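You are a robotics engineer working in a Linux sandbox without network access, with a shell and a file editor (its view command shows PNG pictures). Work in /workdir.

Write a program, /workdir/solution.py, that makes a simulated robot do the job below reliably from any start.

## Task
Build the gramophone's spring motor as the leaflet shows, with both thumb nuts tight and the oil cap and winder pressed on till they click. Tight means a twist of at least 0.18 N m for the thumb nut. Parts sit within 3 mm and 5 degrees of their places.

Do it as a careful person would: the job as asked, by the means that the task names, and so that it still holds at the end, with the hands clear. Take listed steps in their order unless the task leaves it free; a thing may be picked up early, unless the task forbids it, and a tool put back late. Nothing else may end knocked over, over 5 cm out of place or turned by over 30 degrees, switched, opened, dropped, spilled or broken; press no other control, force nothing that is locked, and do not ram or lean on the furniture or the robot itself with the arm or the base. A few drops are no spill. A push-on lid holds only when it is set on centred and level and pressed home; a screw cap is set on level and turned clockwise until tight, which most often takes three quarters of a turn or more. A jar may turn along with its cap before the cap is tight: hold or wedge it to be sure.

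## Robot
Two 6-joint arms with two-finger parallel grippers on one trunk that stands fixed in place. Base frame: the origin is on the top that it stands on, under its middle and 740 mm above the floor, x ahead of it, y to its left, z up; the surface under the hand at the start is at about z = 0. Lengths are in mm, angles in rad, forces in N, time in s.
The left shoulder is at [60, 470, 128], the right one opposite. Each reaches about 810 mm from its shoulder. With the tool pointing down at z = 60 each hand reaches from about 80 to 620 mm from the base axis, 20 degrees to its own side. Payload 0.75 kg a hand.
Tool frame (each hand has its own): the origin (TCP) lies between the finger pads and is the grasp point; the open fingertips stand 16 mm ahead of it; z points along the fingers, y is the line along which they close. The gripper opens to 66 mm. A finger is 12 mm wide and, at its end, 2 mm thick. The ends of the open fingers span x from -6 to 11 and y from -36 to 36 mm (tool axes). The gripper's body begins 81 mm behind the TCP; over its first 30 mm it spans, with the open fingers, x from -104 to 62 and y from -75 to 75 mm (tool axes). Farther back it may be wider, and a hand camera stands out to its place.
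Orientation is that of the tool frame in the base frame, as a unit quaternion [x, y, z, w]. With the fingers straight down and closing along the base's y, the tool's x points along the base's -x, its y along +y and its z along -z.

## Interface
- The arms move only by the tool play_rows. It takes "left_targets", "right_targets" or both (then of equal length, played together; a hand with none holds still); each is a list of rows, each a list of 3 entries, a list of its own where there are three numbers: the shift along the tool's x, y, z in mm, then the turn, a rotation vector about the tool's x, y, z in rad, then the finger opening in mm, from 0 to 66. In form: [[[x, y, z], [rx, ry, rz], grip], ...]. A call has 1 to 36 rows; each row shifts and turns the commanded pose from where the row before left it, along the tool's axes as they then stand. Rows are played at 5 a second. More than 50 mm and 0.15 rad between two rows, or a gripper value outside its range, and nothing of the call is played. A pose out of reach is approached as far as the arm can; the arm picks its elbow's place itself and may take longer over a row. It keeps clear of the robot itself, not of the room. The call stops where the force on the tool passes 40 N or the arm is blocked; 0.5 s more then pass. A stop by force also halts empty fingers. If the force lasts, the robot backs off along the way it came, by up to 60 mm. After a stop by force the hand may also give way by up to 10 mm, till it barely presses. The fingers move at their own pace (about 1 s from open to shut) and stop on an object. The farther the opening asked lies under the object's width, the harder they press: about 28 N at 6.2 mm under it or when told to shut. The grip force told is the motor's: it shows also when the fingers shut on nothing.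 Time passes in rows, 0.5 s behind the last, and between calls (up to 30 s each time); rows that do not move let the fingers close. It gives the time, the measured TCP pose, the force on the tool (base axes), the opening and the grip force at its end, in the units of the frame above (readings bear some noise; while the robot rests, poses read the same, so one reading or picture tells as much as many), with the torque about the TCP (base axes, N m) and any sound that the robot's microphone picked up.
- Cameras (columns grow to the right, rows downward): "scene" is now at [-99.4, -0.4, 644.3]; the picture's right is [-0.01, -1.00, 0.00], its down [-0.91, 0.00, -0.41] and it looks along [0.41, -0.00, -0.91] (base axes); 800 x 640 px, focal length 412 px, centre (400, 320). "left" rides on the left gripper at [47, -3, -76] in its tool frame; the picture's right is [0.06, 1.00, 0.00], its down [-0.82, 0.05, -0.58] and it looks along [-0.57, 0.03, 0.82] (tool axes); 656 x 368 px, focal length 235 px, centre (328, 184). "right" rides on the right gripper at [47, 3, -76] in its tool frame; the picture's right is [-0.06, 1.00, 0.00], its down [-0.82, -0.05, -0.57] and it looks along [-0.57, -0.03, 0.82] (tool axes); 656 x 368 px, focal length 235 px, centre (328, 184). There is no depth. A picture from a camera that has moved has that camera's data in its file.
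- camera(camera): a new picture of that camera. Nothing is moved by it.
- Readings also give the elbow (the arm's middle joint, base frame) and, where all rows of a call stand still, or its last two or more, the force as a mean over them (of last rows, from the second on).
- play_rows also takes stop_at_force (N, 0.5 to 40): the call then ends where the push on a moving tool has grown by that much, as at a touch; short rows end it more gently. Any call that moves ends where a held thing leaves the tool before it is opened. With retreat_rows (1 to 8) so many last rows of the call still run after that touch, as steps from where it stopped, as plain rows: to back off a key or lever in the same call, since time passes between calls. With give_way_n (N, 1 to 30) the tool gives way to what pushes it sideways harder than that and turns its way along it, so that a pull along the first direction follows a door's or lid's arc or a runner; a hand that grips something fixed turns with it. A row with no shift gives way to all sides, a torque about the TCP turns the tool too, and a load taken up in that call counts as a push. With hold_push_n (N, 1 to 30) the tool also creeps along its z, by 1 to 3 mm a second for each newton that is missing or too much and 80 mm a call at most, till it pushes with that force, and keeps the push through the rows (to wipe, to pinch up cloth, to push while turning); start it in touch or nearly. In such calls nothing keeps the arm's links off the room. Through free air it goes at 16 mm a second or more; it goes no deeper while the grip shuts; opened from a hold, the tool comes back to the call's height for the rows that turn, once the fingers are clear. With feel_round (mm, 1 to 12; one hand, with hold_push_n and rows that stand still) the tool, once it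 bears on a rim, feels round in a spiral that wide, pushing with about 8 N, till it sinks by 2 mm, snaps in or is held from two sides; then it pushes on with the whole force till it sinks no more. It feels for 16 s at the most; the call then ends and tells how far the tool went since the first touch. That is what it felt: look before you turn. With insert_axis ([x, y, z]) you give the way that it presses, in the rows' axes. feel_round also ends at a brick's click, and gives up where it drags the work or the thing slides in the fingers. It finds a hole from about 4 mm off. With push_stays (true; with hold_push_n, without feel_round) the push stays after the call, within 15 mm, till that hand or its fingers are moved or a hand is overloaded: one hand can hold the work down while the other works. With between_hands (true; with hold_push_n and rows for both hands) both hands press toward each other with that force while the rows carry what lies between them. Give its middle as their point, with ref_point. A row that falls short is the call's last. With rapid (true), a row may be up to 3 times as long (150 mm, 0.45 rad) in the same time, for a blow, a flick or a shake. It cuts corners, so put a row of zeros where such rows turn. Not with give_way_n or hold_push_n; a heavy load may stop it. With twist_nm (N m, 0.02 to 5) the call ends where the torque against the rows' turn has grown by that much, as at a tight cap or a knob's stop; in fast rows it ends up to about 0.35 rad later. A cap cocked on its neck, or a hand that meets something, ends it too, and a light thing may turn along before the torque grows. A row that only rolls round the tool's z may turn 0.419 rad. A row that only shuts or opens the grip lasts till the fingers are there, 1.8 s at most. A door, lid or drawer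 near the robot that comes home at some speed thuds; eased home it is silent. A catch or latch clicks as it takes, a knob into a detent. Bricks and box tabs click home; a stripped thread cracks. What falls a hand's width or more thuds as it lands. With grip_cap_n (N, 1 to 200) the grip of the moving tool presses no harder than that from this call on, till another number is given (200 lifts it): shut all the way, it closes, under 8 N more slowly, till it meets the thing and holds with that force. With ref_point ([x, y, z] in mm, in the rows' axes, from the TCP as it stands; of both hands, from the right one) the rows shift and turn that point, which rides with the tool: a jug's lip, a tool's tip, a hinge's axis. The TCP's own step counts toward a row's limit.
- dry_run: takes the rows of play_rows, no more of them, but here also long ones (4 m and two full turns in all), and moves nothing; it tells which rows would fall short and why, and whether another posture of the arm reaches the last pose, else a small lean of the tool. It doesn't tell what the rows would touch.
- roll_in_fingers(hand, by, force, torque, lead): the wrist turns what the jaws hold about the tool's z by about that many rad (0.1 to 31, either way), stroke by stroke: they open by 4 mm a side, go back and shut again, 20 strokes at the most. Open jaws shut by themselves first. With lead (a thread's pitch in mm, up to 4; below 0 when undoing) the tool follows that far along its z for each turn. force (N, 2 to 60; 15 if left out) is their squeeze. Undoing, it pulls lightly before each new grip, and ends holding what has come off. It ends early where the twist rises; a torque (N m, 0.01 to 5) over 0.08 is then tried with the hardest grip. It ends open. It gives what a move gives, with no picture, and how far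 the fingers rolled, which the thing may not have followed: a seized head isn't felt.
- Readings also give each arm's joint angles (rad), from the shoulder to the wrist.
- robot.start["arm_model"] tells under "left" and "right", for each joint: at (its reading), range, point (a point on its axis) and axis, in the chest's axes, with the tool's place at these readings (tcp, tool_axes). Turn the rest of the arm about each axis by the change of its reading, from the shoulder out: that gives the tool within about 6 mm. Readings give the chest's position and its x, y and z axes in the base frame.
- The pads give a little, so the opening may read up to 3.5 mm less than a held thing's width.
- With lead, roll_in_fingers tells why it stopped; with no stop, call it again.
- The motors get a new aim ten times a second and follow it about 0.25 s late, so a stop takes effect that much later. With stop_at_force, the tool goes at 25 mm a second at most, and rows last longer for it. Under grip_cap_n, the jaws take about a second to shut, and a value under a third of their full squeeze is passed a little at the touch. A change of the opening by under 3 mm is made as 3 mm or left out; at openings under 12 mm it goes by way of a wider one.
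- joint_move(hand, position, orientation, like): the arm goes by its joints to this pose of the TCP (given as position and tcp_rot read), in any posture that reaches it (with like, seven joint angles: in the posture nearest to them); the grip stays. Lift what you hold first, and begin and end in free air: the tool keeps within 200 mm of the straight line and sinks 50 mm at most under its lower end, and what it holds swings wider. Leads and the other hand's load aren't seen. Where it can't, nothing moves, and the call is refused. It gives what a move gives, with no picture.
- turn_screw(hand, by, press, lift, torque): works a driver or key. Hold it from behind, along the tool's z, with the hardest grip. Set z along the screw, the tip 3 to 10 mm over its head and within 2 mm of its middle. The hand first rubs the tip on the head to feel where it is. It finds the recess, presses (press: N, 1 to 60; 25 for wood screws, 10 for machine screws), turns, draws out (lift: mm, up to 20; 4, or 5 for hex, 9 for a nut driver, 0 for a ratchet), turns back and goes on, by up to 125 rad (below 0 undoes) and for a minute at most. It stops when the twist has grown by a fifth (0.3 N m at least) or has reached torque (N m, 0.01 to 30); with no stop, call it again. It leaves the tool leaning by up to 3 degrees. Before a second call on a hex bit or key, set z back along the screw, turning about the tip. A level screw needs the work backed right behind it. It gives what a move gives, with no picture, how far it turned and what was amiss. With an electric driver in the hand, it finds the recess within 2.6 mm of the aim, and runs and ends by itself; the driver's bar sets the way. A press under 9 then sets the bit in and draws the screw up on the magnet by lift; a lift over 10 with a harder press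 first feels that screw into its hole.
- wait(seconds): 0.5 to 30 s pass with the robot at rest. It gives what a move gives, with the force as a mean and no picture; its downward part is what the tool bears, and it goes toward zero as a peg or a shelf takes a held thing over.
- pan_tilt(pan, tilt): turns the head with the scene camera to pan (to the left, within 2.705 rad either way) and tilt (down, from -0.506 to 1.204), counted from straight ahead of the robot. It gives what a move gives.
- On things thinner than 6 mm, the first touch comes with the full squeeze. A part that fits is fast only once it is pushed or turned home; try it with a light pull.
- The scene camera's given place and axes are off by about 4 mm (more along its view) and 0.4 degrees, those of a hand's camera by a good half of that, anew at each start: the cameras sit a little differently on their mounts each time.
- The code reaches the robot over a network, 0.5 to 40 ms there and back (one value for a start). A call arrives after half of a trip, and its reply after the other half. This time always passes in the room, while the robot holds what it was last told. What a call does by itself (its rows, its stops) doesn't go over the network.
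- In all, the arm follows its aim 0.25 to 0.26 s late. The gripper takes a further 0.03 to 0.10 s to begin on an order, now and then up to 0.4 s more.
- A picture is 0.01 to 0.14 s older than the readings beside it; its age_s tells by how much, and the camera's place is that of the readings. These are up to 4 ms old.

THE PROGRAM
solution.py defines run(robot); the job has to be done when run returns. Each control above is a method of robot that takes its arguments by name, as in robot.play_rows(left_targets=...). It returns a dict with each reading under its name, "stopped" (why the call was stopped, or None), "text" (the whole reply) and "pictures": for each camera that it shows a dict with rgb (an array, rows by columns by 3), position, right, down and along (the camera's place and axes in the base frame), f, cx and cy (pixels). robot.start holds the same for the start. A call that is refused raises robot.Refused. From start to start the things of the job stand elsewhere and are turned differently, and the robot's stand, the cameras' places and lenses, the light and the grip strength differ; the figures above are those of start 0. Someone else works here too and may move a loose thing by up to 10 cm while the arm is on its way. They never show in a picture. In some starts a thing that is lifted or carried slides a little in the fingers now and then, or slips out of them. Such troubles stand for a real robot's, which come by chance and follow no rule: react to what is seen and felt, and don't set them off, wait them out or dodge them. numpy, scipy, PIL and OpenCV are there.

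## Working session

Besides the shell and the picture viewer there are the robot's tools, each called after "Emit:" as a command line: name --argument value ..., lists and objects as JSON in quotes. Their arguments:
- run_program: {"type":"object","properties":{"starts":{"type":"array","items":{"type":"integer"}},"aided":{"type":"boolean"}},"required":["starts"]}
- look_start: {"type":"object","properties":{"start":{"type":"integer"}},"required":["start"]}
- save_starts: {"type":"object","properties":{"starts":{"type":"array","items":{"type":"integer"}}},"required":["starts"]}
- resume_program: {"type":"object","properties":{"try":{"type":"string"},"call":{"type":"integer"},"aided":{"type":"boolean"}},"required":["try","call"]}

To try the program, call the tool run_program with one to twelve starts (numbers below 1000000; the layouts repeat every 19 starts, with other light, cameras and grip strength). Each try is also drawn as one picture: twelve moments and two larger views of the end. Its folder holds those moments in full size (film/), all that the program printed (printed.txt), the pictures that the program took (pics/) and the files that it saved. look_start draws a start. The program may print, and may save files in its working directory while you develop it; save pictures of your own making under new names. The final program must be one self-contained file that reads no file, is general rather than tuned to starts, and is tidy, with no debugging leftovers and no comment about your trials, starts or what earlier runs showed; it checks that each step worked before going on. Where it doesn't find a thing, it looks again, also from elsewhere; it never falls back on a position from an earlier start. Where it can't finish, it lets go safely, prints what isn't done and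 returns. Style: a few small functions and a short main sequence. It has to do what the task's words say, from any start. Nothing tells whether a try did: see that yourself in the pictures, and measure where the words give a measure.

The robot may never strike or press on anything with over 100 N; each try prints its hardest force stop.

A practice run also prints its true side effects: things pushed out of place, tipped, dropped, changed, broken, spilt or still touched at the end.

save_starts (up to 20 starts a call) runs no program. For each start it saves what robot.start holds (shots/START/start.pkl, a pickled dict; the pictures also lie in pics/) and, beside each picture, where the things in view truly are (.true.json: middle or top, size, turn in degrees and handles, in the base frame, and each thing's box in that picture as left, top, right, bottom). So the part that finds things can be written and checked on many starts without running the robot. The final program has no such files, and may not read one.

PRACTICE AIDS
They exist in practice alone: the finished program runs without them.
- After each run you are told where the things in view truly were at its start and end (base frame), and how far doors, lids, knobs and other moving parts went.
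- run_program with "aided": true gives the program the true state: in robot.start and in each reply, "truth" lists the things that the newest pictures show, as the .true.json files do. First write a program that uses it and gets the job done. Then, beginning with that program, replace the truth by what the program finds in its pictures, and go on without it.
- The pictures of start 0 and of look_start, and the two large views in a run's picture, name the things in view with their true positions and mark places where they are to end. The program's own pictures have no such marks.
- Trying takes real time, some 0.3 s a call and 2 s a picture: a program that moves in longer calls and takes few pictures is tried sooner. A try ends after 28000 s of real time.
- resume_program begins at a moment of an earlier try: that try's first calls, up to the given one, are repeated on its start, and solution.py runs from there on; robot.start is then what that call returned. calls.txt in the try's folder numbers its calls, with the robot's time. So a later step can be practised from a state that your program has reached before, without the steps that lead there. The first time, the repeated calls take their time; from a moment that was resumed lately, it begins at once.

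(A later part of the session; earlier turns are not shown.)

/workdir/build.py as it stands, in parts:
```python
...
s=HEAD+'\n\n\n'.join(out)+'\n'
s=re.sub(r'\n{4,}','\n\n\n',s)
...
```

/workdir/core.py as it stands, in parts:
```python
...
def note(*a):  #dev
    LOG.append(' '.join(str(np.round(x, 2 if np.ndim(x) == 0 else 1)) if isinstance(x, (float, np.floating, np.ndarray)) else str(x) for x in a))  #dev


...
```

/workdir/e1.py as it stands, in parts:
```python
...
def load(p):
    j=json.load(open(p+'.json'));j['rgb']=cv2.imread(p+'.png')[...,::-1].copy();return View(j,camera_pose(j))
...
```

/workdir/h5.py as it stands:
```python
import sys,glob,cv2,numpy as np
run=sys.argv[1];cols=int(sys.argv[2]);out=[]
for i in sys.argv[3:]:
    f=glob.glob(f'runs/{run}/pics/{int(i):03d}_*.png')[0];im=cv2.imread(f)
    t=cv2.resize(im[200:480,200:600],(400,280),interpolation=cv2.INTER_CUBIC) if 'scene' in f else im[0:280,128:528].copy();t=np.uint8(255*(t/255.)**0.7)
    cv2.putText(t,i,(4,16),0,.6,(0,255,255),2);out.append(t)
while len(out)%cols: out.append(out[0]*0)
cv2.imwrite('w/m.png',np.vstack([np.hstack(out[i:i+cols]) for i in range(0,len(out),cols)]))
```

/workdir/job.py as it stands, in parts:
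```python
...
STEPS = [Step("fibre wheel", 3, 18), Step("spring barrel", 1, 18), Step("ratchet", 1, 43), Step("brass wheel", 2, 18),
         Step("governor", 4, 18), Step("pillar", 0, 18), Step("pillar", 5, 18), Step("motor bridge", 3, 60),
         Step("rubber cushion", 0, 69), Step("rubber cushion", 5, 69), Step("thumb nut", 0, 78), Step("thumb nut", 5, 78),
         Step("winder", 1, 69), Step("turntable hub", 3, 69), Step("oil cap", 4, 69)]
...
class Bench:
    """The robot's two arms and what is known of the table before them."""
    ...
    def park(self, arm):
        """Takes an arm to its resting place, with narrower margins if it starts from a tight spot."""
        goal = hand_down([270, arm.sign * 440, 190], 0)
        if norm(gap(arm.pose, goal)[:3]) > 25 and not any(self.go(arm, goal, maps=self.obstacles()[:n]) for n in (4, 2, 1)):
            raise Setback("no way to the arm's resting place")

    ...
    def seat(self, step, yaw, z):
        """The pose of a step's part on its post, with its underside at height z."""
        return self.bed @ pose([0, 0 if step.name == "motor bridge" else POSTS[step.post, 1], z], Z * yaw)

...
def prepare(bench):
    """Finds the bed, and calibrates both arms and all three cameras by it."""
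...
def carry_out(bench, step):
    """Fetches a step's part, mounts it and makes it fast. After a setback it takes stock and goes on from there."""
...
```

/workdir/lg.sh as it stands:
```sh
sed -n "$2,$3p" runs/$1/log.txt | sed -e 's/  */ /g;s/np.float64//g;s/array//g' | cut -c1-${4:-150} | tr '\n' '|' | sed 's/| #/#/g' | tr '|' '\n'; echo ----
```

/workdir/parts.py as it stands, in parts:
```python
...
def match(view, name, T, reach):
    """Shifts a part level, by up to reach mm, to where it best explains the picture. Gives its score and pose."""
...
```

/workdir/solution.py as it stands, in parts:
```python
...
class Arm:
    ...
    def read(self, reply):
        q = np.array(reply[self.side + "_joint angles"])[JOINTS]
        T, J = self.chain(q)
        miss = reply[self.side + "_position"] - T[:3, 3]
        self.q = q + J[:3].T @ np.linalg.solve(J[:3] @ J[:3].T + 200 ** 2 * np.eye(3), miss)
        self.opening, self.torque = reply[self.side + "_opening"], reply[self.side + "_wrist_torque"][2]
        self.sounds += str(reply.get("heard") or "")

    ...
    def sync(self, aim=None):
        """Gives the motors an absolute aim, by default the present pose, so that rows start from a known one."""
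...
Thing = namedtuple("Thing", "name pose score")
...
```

View /workdir/w/m.png

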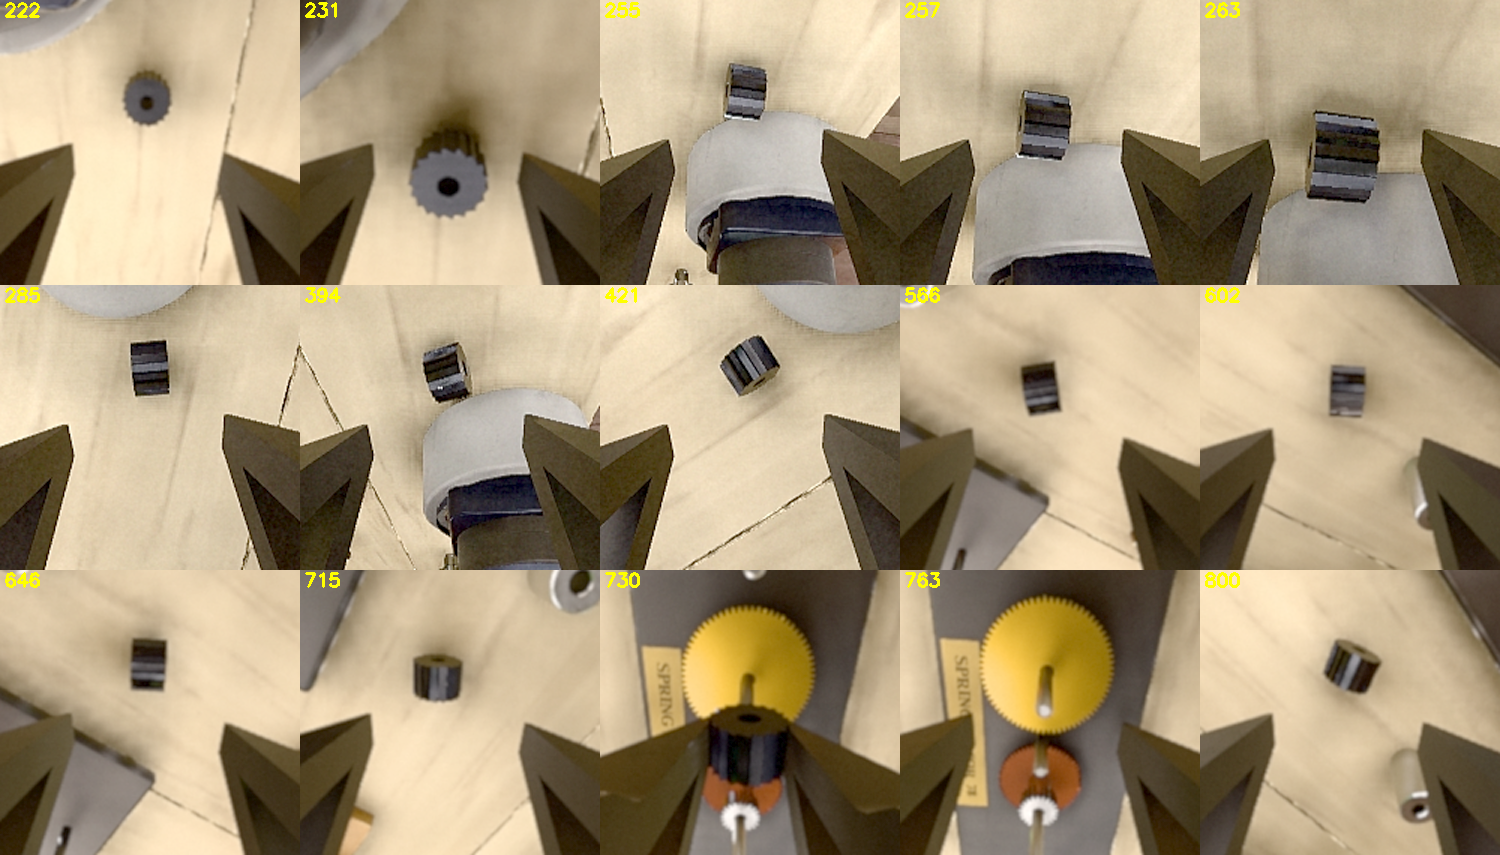

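```bash
cd /workdir && cat > stub.py <<'E'
import sys,os,pickle,time,traceback; sys.path.insert(0,'/workdir')
from job import *
np.set_printoptions(precision=1, suppress=True, linewidth=200)
class Proxy:
    def __init__(s,r,n=0): s.r,s.n,s.start,s.Refused=r,n,r.start,r.Refused
    def __getattr__(s,k):
        def f(**a):
            s.n+=1;return getattr(s.r,k)(**a)
        return f
def attach(b,r):
    b.robot=r
    for a in b.arms: a.robot=r
def dump(b,r):
    attach(b,None)
    for a in b.arms: a.reply=None
    pickle.dump(b,open(f'state{len(b.mounted)}_{r.n}.pkl','wb'));attach(b,r)
def run(robot):
    r=Proxy(robot)
    try:
        if robot.start['t']>1:
            path,*k=open('/workdir/resume.txt').read().split();b=pickle.load(open('/workdir/'+path,'rb'));r.n=int(k[1] if k[1:] else path.split('_')[-1][:-4]);attach(b,r)
            if k: b.mounted=[Thing(s.name,b.seat(s,np.pi/2,s.seat),1) for s in STEPS[:int(k[0])]];b.close_ups=[]
            for a in b.arms: a.read(robot.start);a.sync();a.grip=max(a.opening,30);a.held=None
            if os.path.exists('/workdir/hook.py'): exec(open('/workdir/hook.py').read(),dict(globals(),b=b,r=r,dump=dump))
        else: b=Bench(r);prepare(b)
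        for step in STEPS[len(b.mounted):int(open("/workdir/upto.txt").read())]:
            dump(b,r);note('=====',step.name,step.post,r.n);carry_out(b,step)
        for a in b.arms: b.park(a)
        dump(b,r)
    except Exception: print(traceback.format_exc()[-250:]);note(traceback.format_exc())
    finally:
        pickle.dump(dict(pics=PICS),open('log.pkl','wb'));open('log.txt','w').write('\n'.join(LOG))
E
cp stub.py solution.py; echo 0 > upto.txt; cat runs/051_start184/printed.txt | head -3; ls runs/051_start184/pics | grep png | sort -n | sed -n 40,330p | sed 's/.png//;s/_left/L/;s/_right/R/;s/_scene/S/' | tr '\n' ' '
```

```text
Setback with the brass wheel: stopped in row 3 (right hand): the held thing left the tool; the commanded pose is now the measured one
Setback with the governor: the governor slipped out of the fingers
Setback with the governor: it isn't on its post
263L 265L 271L 291S 297R 299R 305R 313R 317R 324R 329S 334R 342R 344R 347R 362L 364L 366L 389S 394R 396R 398R 415S 420R 422R 424R 433R 442R 449R 454S 459L 461L 464L 483S 488R 490R 492R 513S 518R 519R 532S 537R 546R 556L 566R 575L 585R 594L 603R 613R 622L 631R 636S 641R 643R 645R 672S 677L 687R 696L 705R 715L 724R 733R 742L 751R 757S 762R 764R 770R 796S 801L 810L 820R 829L 838R 847L 857R 866R 875L 884R 889S 894R 896R 898R 924S 929L 938R 947L 957R 966L 975R 984L 993R 1003R 1012L 1021R 1026S 1031R 1033R 1039R 1062S 1067L 1076R 1085L 1094R 1104L 1113R 1122R 1131L 1140R 1145S 1150L 1152L 1155L 1181S 1186R 1195L 1204R 1213L 1223R 1232L 1241R 1250R 1259L 1268R 1273S 1278R 1280R 1288R 1314S 1319L 1328L 1337R 1346L 1355R 1365L 1374R 1383R 1392L 1401R 1406S 1415S 1420L 1429L 1438R 1447L 1456R 1465L 1475R 1484R 1493L 1502R 1507S 1512R 1514R 1519R 1545S 1550L 1559R 1568L 1577R 1586L 1595R 1605R 1614L 1623R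 1628S 1633L 1635L 1640L 1656S 1661L 1670L 1679L 1688R 1697L 1706R 1716L 1725R 1734R 1743L 1752R 1757S 1762R 1764R 1770R 1796S 1801L 1810R 1819L 1828R 1837L 1846R 1855R 1864L 1873R 1879S 1884R 1886R 1890R 1916S 1921L 1930R 1939L 1948R 1957L 1966R 1975R 1984L 1993R 1999S 2004R 2006R 2012R 2038S 2043L 2052R 2061L 2070R 2079L 2088R 2097R 2106L 2115R 2120S 2125L 2127L 2129L 2155S 2160L 2169R 2178L 2187R 2192S 2197R 2199R 2204R 2230S 2235L 2237L 2248L 2250L 2264R 2266R 2268R 2280R 2288R 2296R 2301S 2306R 2308R 2313R 2321R 2324R 2332R 2337S 2342R 2344R 2346R 2354R 2358R 2366R 2371S 2376R 2378R 2381R 2389R 2394R 2401R 2406S 2411L 2413L 2419L 2427L 2433L 2439L 2444S 2449R 2451R 2456R 2464R 2467R 2473R 2478S 2483R 2485R 2490R 2498R 2501R 2505R 
```

Emit:
run_program --starts '[177,178,180,184]' --aided true

```text
start 177: the program ran to its end; ended at 103 s after 119 calls; force stops 0; side effects: none; picture: runs/052_start177/film.png
truly, at the start (base frame, mm): fibre wheel middle [55.0, 123.0, 19.0], turned -164.0 degrees; spring barrel middle [79.0, 316.0, 13.0], turned 143.0 degrees; brass wheel middle [359.0, 337.0, 20.0], turned -47.0 degrees; ratchet middle [53.0, -71.0, 8.0], turned -15.0 degrees; governor middle [42.0, 216.0, 20.0], turned 125.0 degrees; motor bridge middle [283.0, -232.0, 27.0], turned -90.0 degrees; pillar middle [315.0, 29.0, 21.0], turned 84.0 degrees; rubber cushion middle [95.0, -344.0, 5.0], turned 56.0 degrees; pillar middle [107.0, -252.0, 21.0], turned 109.0 degrees; rubber cushion middle [392.0, 140.0, 5.0], turned 66.0 degrees; turntable hub middle [162.0, 339.0, 9.0], turned 34.0 degrees; thumb nut middle [408.0, -224.0, 7.0], turned -110.0 degrees; thumb nut middle [198.0, -240.0, 7.0], turned 56.0 degrees; oil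 cap middle [125.0, -173.0, 9.0], turned 25.0 degrees; winder middle [297.0, 138.0, 9.0], turned -70.0 degrees; leaflet middle [533.0, 75.0, 133.0], turned -92.0 degrees
truly, at the end (base frame, mm): fibre wheel middle [55.0, 123.0, 19.0], turned -164.0 degrees; spring barrel middle [79.0, 316.0, 13.0], turned 143.0 degrees; brass wheel middle [359.0, 337.0, 20.0], turned -47.0 degrees; ratchet middle [53.0, -71.0, 8.0], turned -15.0 degrees; governor middle [42.0, 216.0, 20.0], turned 125.0 degrees; motor bridge middle [283.0, -232.0, 27.0], turned -90.0 degrees; pillar middle [315.0, 29.0, 21.0], turned 84.0 degrees; rubber cushion middle [95.0, -344.0, 5.0], turned 56.0 degrees; pillar middle [107.0, -252.0, 21.0], turned 109.0 degrees; rubber cushion middle [392.0, 140.0, 5.0], turned 66.0 degrees; turntable hub middle [162.0, 339.0, 9.0], turned 34.0 degrees; thumb nut middle [408.0, -224.0, 7.0], turned -110.0 degrees; thumb nut middle [198.0, -240.0, 7.0], turned 56.0 degrees; oil cap middle [125.0, -173.0, 9.0], turned 25.0 degrees; winder middle [297.0, 138.0, 9.0], turned -70.0 degrees; wheel board middle [296.0, 313.0, 13.0], turned -79.0 degrees

start 178: the program ran to its end; ended at 103 s after 119 calls; force stops 0; side effects: none; picture: runs/052_start178/film.png
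truly, at the start (base frame, mm): fibre wheel middle [60.0, 118.0, 19.0], turned 108.0 degrees; spring barrel middle [370.0, 277.0, 13.0], turned -176.0 degrees; brass wheel middle [331.0, 175.0, 20.0], turned -7.0 degrees; ratchet middle [66.0, 314.0, 8.0], turned -157.0 degrees; governor middle [205.0, 340.0, 20.0], turned -174.0 degrees; motor bridge middle [223.0, -321.0, 27.0], turned -109.0 degrees; pillar middle [364.0, 72.0, 21.0], turned 18.0 degrees; rubber cushion middle [78.0, -344.0, 5.0], turned -135.0 degrees; pillar middle [301.0, -73.0, 21.0], turned -52.0 degrees; rubber cushion middle [462.0, -281.0, 5.0], turned 29.0 degrees; turntable hub middle [98.0, 31.0, 9.0], turned -166.0 degrees; thumb nut middle [-7.0, -263.0, 7.0], turned -160.0 degrees; thumb nut middle [78.0, -24.0, 7.0], turned -172.0 degrees; oil cap middle [167.0, 239.0, 9.0], turned -164.0 degrees; winder middle [351.0, -178.0, 9.0], turned -10.0 degrees; leaflet middle [532.0, 49.0, 133.0], turned -91.0 degrees
truly, at the end (base frame, mm): fibre wheel middle [60.0, 118.0, 19.0], turned 108.0 degrees; spring barrel middle [370.0, 277.0, 13.0], turned -176.0 degrees; brass wheel middle [331.0, 175.0, 20.0], turned -7.0 degrees; ratchet middle [66.0, 314.0, 8.0], turned -157.0 degrees; governor middle [205.0, 340.0, 20.0], turned -174.0 degrees; motor bridge middle [223.0, -321.0, 27.0], turned -109.0 degrees; pillar middle [364.0, 72.0, 21.0], turned 18.0 degrees; rubber cushion middle [78.0, -344.0, 5.0], turned -135.0 degrees; pillar middle [301.0, -73.0, 21.0], turned -52.0 degrees; rubber cushion middle [462.0, -281.0, 5.0], turned 29.0 degrees; turntable hub middle [98.0, 31.0, 9.0], turned -166.0 degrees; thumb nut middle [-7.0, -263.0, 7.0], turned -160.0 degrees; thumb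 nut middle [78.0, -24.0, 7.0], turned -172.0 degrees; oil cap middle [167.0, 239.0, 9.0], turned -164.0 degrees; winder middle [351.0, -178.0, 9.0], turned -10.0 degrees; bridge rest middle [223.0, -321.0, 11.0], turned -109.0 degrees

start 180: the program ran to its end; ended at 104 s after 119 calls; force stops 0; side effects: none; picture: runs/052_start180/film.png
truly, at the start (base frame, mm): fibre wheel middle [62.0, 177.0, 19.0], turned -162.0 degrees; spring barrel middle [175.0, 268.0, 13.0], turned 63.0 degrees; brass wheel middle [329.0, 272.0, 20.0], turned -61.0 degrees; ratchet middle [343.0, 289.0, 8.0], turned 9.0 degrees; governor middle [90.0, -8.0, 20.0], turned -7.0 degrees; motor bridge middle [334.0, -284.0, 27.0], turned -93.0 degrees; pillar middle [309.0, -142.0, 21.0], turned -81.0 degrees; rubber cushion middle [17.0, -197.0, 5.0], turned 123.0 degrees; pillar middle [259.0, -156.0, 21.0], turned -141.0 degrees; rubber cushion middle [59.0, -299.0, 5.0], turned 82.0 degrees; turntable hub middle [41.0, -78.0, 9.0], turned -93.0 degrees; thumb nut middle [292.0, 58.0, 7.0], turned 78.0 degrees; thumb nut middle [98.0, -181.0, 7.0], turned 109.0 degrees; oil cap middle [166.0, -392.0, 9.0], turned -10.0 degrees; winder middle [149.0, -316.0, 9.0], turned -57.0 degrees; leaflet middle [506.0, 81.0, 133.0], turned -97.0 degrees
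truly, at the end (base frame, mm): fibre wheel middle [62.0, 177.0, 19.0], turned -162.0 degrees; spring barrel middle [175.0, 268.0, 13.0], turned 63.0 degrees; brass wheel middle [329.0, 272.0, 20.0], turned -61.0 degrees; governor middle [90.0, -8.0, 20.0], turned -7.0 degrees; motor bridge middle [334.0, -284.0, 27.0], turned -93.0 degrees; pillar middle [309.0, -142.0, 21.0], turned -81.0 degrees; rubber cushion middle [17.0, -197.0, 5.0], turned 123.0 degrees; pillar middle [259.0, -156.0, 21.0], turned -141.0 degrees; rubber cushion middle [59.0, -299.0, 5.0], turned 82.0 degrees; turntable hub middle [41.0, -78.0, 9.0], turned -93.0 degrees; thumb nut middle [292.0, 58.0, 7.0], turned 78.0 degrees; thumb nut middle [98.0, -181.0, 7.0], turned 109.0 degrees; oil cap middle [166.0, -392.0, 9.0], turned -10.0 degrees; winder middle [149.0, -316.0, 9.0], turned -57.0 degrees; bridge rest middle [334.0, -284.0, 11.0], turned -93.0 degrees; wheel board middle [276.0, 212.0, 13.0], turned -89.0 degrees

start 184: the program ran to its end; ended at 99 s after 119 calls; force stops 0; side effects: none; picture: runs/052_start184/film.png
truly, at the start (base frame, mm): fibre wheel middle [200.0, 299.0, 19.0], turned 86.0 degrees; spring barrel middle [321.0, -26.0, 13.0], turned -143.0 degrees; brass wheel middle [290.0, -170.0, 15.0], turned -134.0 degrees; ratchet middle [66.0, 65.0, 8.0], turned -62.0 degrees; governor middle [200.0, 155.0, 32.0], turned 12.0 degrees; motor bridge middle [281.0, -365.0, 27.0], turned -79.0 degrees; pillar middle [42.0, -221.0, 21.0], turned 98.0 degrees; rubber cushion middle [301.0, -97.0, 5.0], turned -108.0 degrees; pillar middle [376.0, -286.0, 21.0], turned 108.0 degrees; rubber cushion middle [84.0, -284.0, 5.0], turned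 42.0 degrees; turntable hub middle [111.0, -205.0, 9.0], turned -77.0 degrees; thumb nut middle [177.0, -252.0, 7.0], turned -41.0 degrees; thumb nut middle [323.0, -179.0, 7.0], turned -177.0 degrees; oil cap middle [96.0, -41.0, 9.0], turned 175.0 degrees; winder middle [44.0, -86.0, 9.0], turned 96.0 degrees; bridge rest middle [281.0, -365.0, 11.0], turned -79.0 degrees
truly, at the end (base frame, mm): fibre wheel middle [200.0, 299.0, 19.0], turned 86.0 degrees; spring barrel middle [321.0, -26.0, 13.0], turned -143.0 degrees; brass wheel middle [290.0, -170.0, 15.0], turned -134.0 degrees; ratchet middle [66.0, 65.0, 8.0], turned -62.0 degrees; governor middle [200.0, 155.0, 32.0], turned 12.0 degrees; motor bridge middle [281.0, -365.0, 27.0], turned -79.0 degrees; pillar middle [42.0, -221.0, 21.0], turned 98.0 degrees; rubber cushion middle [301.0, -97.0, 5.0], turned -108.0 degrees; pillar middle [376.0, -286.0, 21.0], turned 108.0 degrees; rubber cushion middle [84.0, -284.0, 5.0], turned 42.0 degrees; turntable hub middle [111.0, -205.0, 9.0], turned -77.0 degrees; thumb nut middle [177.0, -252.0, 7.0], turned -41.0 degrees; thumb nut middle [323.0, -179.0, 7.0], turned -177.0 degrees; oil cap middle [96.0, -41.0, 9.0], turned 175.0 degrees; winder middle [44.0, -86.0, 9.0], turned 96.0 degrees; bridge rest middle [281.0, -365.0, 11.0], turned -79.0 degrees
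```

```bash
cd /workdir; python3 h5.py 051_start184 4 483 488 513 518 532 537 575 636 2187 2192 2230 2235
```

```text
(no output)
```

View /workdir/w/m.png

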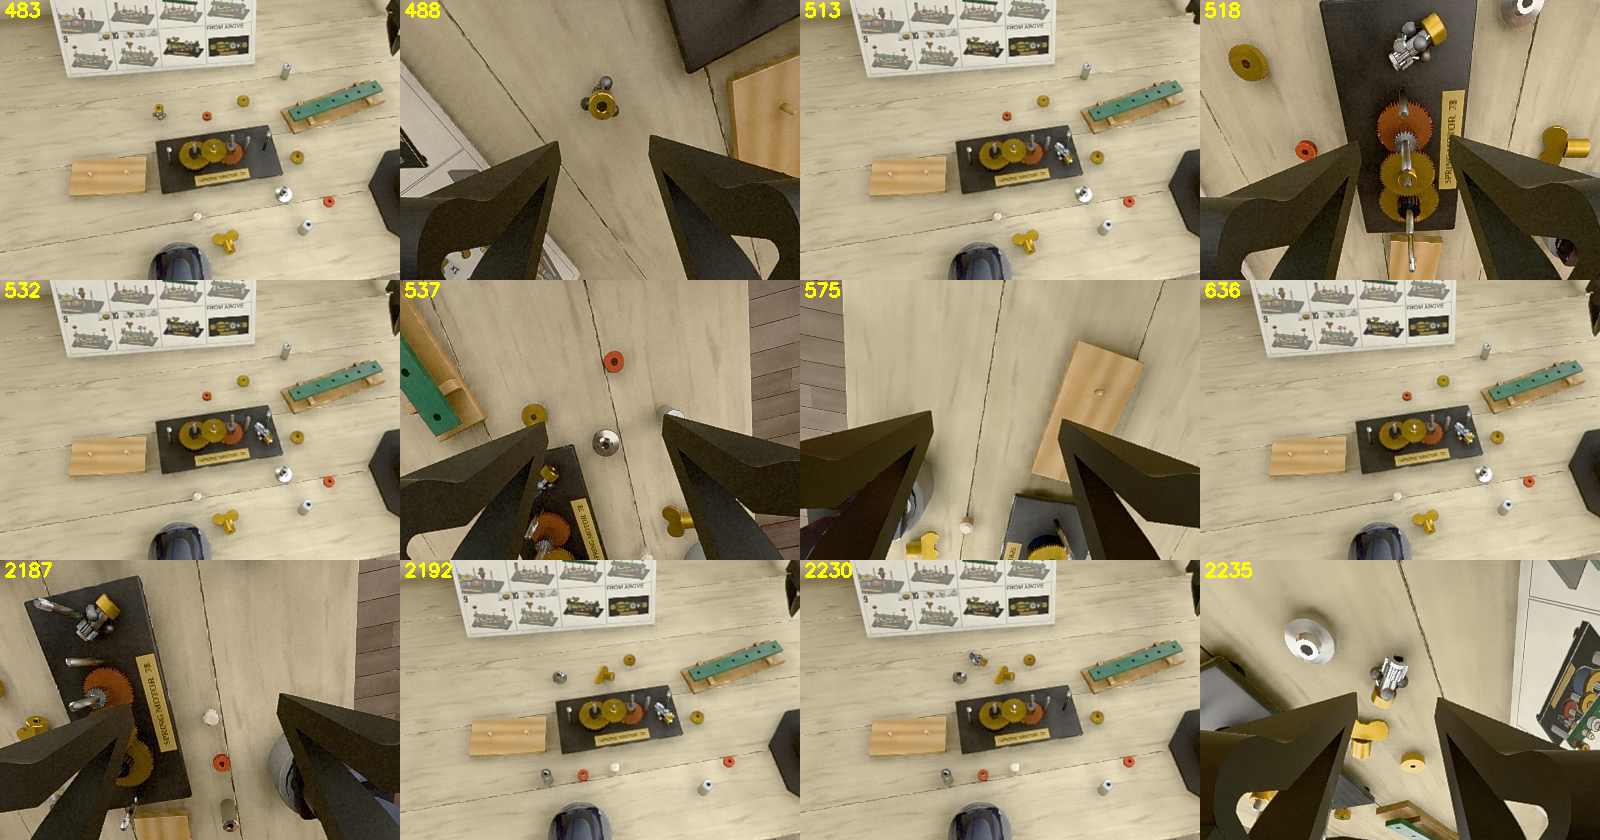

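```bash
cd /workdir && cat > p2c.py <<'E'
import sys,glob
run=sys.argv[1]
P=sorted({int(f.split('/')[-1].split('_')[0]) for f in glob.glob(f'runs/{run}/pics/*.png')}-{0})
C=[l.split()[0] for l in open(f'runs/{run}/calls.txt') if l.split()[-1]=='camera']
print({p:int(C[P.index(int(p))])-1 for p in sys.argv[2:]},len(P),len(C))
E
python3 p2c.py 051_start180 497 517; python3 p2c.py 051_start178 316;python3 p2c.py 051_start177 249; python3 p2c.py 051_start184 513 518 532; ls runs/052*/state*; cat > hook.py <<'E'
import job
_n=[0];_old=job.inspect
def _ins(*a):
    _n[0]+=1
    if _n[0]>3: raise RuntimeError('enough')
    return _old(*a)
job.inspect=_ins
E
echo 5 > upto.txt
```

```text
{'497': 454, '517': 473} 156 156
{'316': 282} 332 332
{'249': 218} 100 100
{'513': 470, '518': 475, '532': 489} 358 358
runs/052_start177/state0_119.pkl
runs/052_start178/state0_119.pkl
runs/052_start180/state0_119.pkl
runs/052_start184/state0_119.pkl
```

```bash
cd /workdir && echo "runs/052_start180/state0_119.pkl 4 454" > resume.txt
```

```text
(no output)
```

Emit:
resume_program --try "051_start180" --call 454 --aided true

```text
start 180: the program ran to its end; ended at 723 s after 67 calls; force stops 0; side effects: none; picture: runs/053_start180/film.png
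truly, at the start (base frame, mm): fibre wheel middle [62.0, 177.0, 19.0], turned -162.0 degrees; spring barrel middle [175.0, 268.0, 13.0], turned 63.0 degrees; brass wheel middle [329.0, 272.0, 20.0], turned -61.0 degrees; ratchet middle [343.0, 289.0, 8.0], turned 9.0 degrees; governor middle [90.0, -8.0, 20.0], turned -7.0 degrees; motor bridge middle [334.0, -284.0, 27.0], turned -93.0 degrees; pillar middle [309.0, -142.0, 21.0], turned -81.0 degrees; rubber cushion middle [17.0, -197.0, 5.0], turned 123.0 degrees; pillar middle [259.0, -156.0, 21.0], turned -141.0 degrees; rubber cushion middle [59.0, -299.0, 5.0], turned 82.0 degrees; turntable hub middle [41.0, -78.0, 9.0], turned -93.0 degrees; thumb nut middle [292.0, 58.0, 7.0], turned 78.0 degrees; thumb nut middle [98.0, -181.0, 7.0], turned 109.0 degrees; oil cap middle [166.0, -392.0, 9.0], turned -10.0 degrees; winder middle [149.0, -316.0, 9.0], turned -57.0 degrees; leaflet middle [506.0, 81.0, 133.0], turned -97.0 degrees
truly, at the end (base frame, mm): fibre wheel middle [200.0, -23.0, 37.0], turned -162.0 degrees; spring barrel middle [200.0, 45.0, 31.0], turned 38.0 degrees; brass wheel middle [200.0, 9.0, 38.0], turned -122.0 degrees; ratchet middle [200.0, 45.0, 51.0], turned -79.0 degrees; governor middle [197.0, -52.0, 38.0], turned 67.0 degrees; motor bridge middle [334.0, -284.0, 27.0], turned -93.0 degrees; pillar middle [309.0, -142.0, 21.0], turned -81.0 degrees; rubber cushion middle [17.0, -197.0, 5.0], turned 123.0 degrees; pillar middle [259.0, -156.0, 21.0], turned -141.0 degrees; rubber cushion middle [59.0, -299.0, 5.0], turned 82.0 degrees; turntable hub middle [41.0, -78.0, 9.0], turned -93.0 degrees; thumb nut middle [292.0, 58.0, 7.0], turned 78.0 degrees; thumb nut middle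 [98.0, -181.0, 7.0], turned 109.0 degrees; oil cap middle [166.0, -392.0, 9.0], turned -10.0 degrees; winder middle [149.0, -316.0, 9.0], turned -57.0 degrees; bridge rest middle [334.0, -284.0, 11.0], turned -93.0 degrees
```

```bash
cd /workdir && ./lg.sh 053_start180 1 40 220
```

```text
===== governor 4 456
survey 38 [] [('pillar', ([ -86., -404.]))]
reach governor left [89.3 68.2 10.2] yaw -81.41 lean 28.65 room 4#0
inspect governor [-0.8 -1. 0. 0. -0. 2.8] ['governo~10:0.39', 'pillar~9:0.33', 'turntab0:0.23', 'pillar-0:0.20']#1
sight 0.36 [ 0.7 -0.9 0. -1.4]#2
sight 0.44 [ 0.6 -2. 0. -0. ]#3
sight 0.42 [-0.1 0.2 0. -0. ]
closed 11.8 32.9 12.2 [ 9.3 -0.6 9.2]
reach governor right [ 230.1 -109.2 221.2] yaw 66.23 lean 0.0 room 4
giver [0.2 0.1 0.1]#4
sight 0.6 [-0.9 -2.3 0. -5.7]#5
sight 0.55 [-0. -0.8 0. -0. ]#6
sight 0.44 [-0.1 -0.5 0. -1.4]
closed 16.7 32.6 16.6 [ 4.3 0.6 47.8]
giver [0.1 0.2 0.3] ([-7.0, 5.0, -4.0], 9)#7
in hand 0.34 [-0.3 -0.3 0. 0.2 0. 21.4] ([-9.0, 3.0, -5.0], 5)
bed 0.97 [-0. 0.3 0.9] -0.02
near [-0. -0. 83.1 0.2 -0.1 -0. ] F [0.6 4.3 1. ] 16.0
sunk [-0.4 2.7 80.7 0.2 -0.3 0.5] F [-2.2 -0.5 15.5] 16.0
 push 4 [205.5 -52.6 112.6] [-1.5 -0.9 1.2] it sank and bears again, or is held from two sides; the com
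felt [ 0.7 -5.4 64.9 -1.2 0.2 0.4] F [-0.8 -1. 0.6] 16.0#8
on axis governor 0.38 [-1.5 0.3] ([-7.0, 4.0, -1.0], 5)
lowered [ 0.5 -2.6 37.7 -0.6 0.1 -0.2] F [ 0.9 -0.9 1.8] 16.0
lowered [ 0.8 -1.7 19.3 -0.2 -0. -0.2] F [-1.6 -2.5 14.3] 16.0#9
mounted governor 0.54 [ 0.3 -0. ] [([197.0, -52.0, 38.0], 0)]
----
```

```bash
cd /workdir && python3 - <<'E'
import glob,re,collections
T=collections.defaultdict(list)
for f in sorted(glob.glob('runs/0[2-5]*/log.txt')):
    if int(f[5:8])<25 or f[5:8] in('048','049'): continue
    L=[re.sub(' +',' ',l) for l in open(f).read().split('\n')]
    for i,l in enumerate(L):
        m=re.match(r'inspect (.*?) \[(.*?)\] (.*)',l)
        if m:
            r=[(nm,t,float(s)) for nm,t,_,s in re.findall(r"'(.{1,7}?)(~?)(-?\d+):(\d\.\d+)'",l)]
            if L[i+1].startswith('SETBACK'): print('rejected',f[5:-8],m[1],m[3])
            else:
                o=[x for x in r if x[0]==m[1][:7]]
                if o: T[m[1]+o[0][1]].append(o[0][2])
for k,v in sorted(T.items()): print(k,len(v),sorted(v)[:6],'med',sorted(v)[len(v)//2])
E
```

```text
rejected 035_start46 pillar ['winder~32:0.33', 'winder18:0.28', 'winder0:0.27', 'thumb n-0:0.27']
brass wheel 47 [0.66, 0.71, 0.73, 0.73, 0.73, 0.73] med 0.8
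brass wheel~ 12 [0.56, 0.57, 0.59, 0.6, 0.7, 0.73] med 0.73
fibre wheel 49 [0.58, 0.62, 0.62, 0.66, 0.67, 0.67] med 0.75
governor 49 [0.63, 0.65, 0.67, 0.7, 0.71, 0.71] med 0.79
governor~ 12 [0.39, 0.42, 0.48, 0.48, 0.48, 0.49] med 0.5
motor bridge 49 [0.59, 0.71, 0.71, 0.73, 0.73, 0.73] med 0.78
oil cap 50 [0.5, 0.52, 0.53, 0.53, 0.53, 0.54] med 0.65
oil cap~ 1 [0.58] med 0.58
pillar 126 [0.51, 0.53, 0.54, 0.54, 0.55, 0.55] med 0.63
pillar~ 6 [0.42, 0.43, 0.47, 0.49, 0.5, 0.55] med 0.49
ratchet 50 [0.52, 0.55, 0.56, 0.58, 0.58, 0.59] med 0.72
rubber cushion 142 [0.85, 0.9, 0.91, 0.91, 0.91, 0.91] med 0.97
rubber cushion~ 3 [0.79, 0.86, 0.9] med 0.86
spring barrel 49 [0.57, 0.59, 0.62, 0.63, 0.66, 0.68] med 0.83
thumb nut 132 [0.75, 0.84, 0.84, 0.85, 0.86, 0.86] med 0.93
turntable hub 50 [0.42, 0.43, 0.43, 0.46, 0.46, 0.46] med 0.52
winder 5 [0.78, 0.81, 0.82, 0.82, 0.83] med 0.82
winder~ 49 [0.57, 0.71, 0.83, 0.83, 0.84, 0.85] med 0.9
```

```bash
cd /workdir && for s in 179; do echo $s; ls runs/051_start$s/pics | grep png | sort -n | sed -n 33,100p | sed 's/.png//;s/_left/L/;s/_right/R/;s/_scene/S/' | tr '\n' ' '; echo; done; for s in 176 183; do echo $s; ls runs/051_start$s/pics | grep png | sort -n | sed -n 74,100p | sed 's/.png//;s/_left/L/;s/_right/R/;s/_scene/S/' | tr '\n' ' '; echo; done
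```

```text
179
207L 215L 221S 228L 231L 237L 256S 262R 264R 271R 280R 297R 303R 308S 315L 330S 337L 351S 358L 372S 379L 393S 399L 401L 406L 420R 422R 425R 438R 442R 449R 454S 459L 461L 463L 471L 477L 483L 488S 493R 495R 497R 516S 521L 523L 525L 533L 538L 546L 552S 557R 559R 561R 569R 573R 581R 587S 592R 594R 596R 604R 611R 618R 623S 628L 630L 636L 654S 
176
436S 441R 443R 445R 453R 462R 469R 474S 479R 481R 486R 505S 510L 512L 517L 522L 531L 553S 558L 559L 572S 577L 579L 584L 592L 595L 602L 
183
460S 465R 467R 469R 477R 489R 495R 500S 505L 507L 515L 524L 530L 536L 541S 546R 548R 553R 562R 584S 589R 590R 603S 608R 610R 619R 627R 
```

```bash
cd /workdir && ls && wc -l core.py parts.py calib.py room.py job.py && cat upto.txt
```

```text
__pycache__
a1.py
a10.py
a11.py
a12.py
a13.py
a14.py
a15.py
a16.py
a17.py
a18.py
a19.py
a2.py
a20.py
a21.py
a22.py
a23.py
a24.py
a25.py
a26.py
a27.py
a28.py
a3.py
a4.py
a5.py
a6.py
a7.py
a8.py
a9.py
b1.py
b2.py
b3.py
b4.py
b5.py
b6.py
bak
build.py
c1.py
c2.py
c3.py
c4.py
c5.py
c6.py
c7.py
c8.py
calib.py
core.py
d1.py
d2.py
d3.py
d4.py
d5.py
data.py
dev.py
e1.py
e2.py
e3.py
e4.py
e5.py
e6.py
e7.py
ed.py
exp10.py
f1.py
f2.py
final_v1.py
final_v2.py
final_v3.py
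final_v4.py
final_v5.py
g1.py
g2.py
g3.py
g4.py
g5.py
g6.py
g7.py
h1.py
h2.py
h3.py
h4.py
h5.py
hook.py
hook_bridge.py
hook_lay.py
job.py
kin.py
lg.sh
lint.py
logs.py
mont.py
p2c.py
parts.py
pics
pv.py
pw.py
rep.py
resume.txt
room.py
runs
shots
show.py
solution.py
start0
stub.py
upto.txt
vis.py
w
  471 core.py
  264 parts.py
   57 calib.py
  196 room.py
  941 job.py
 1929 total
5
```

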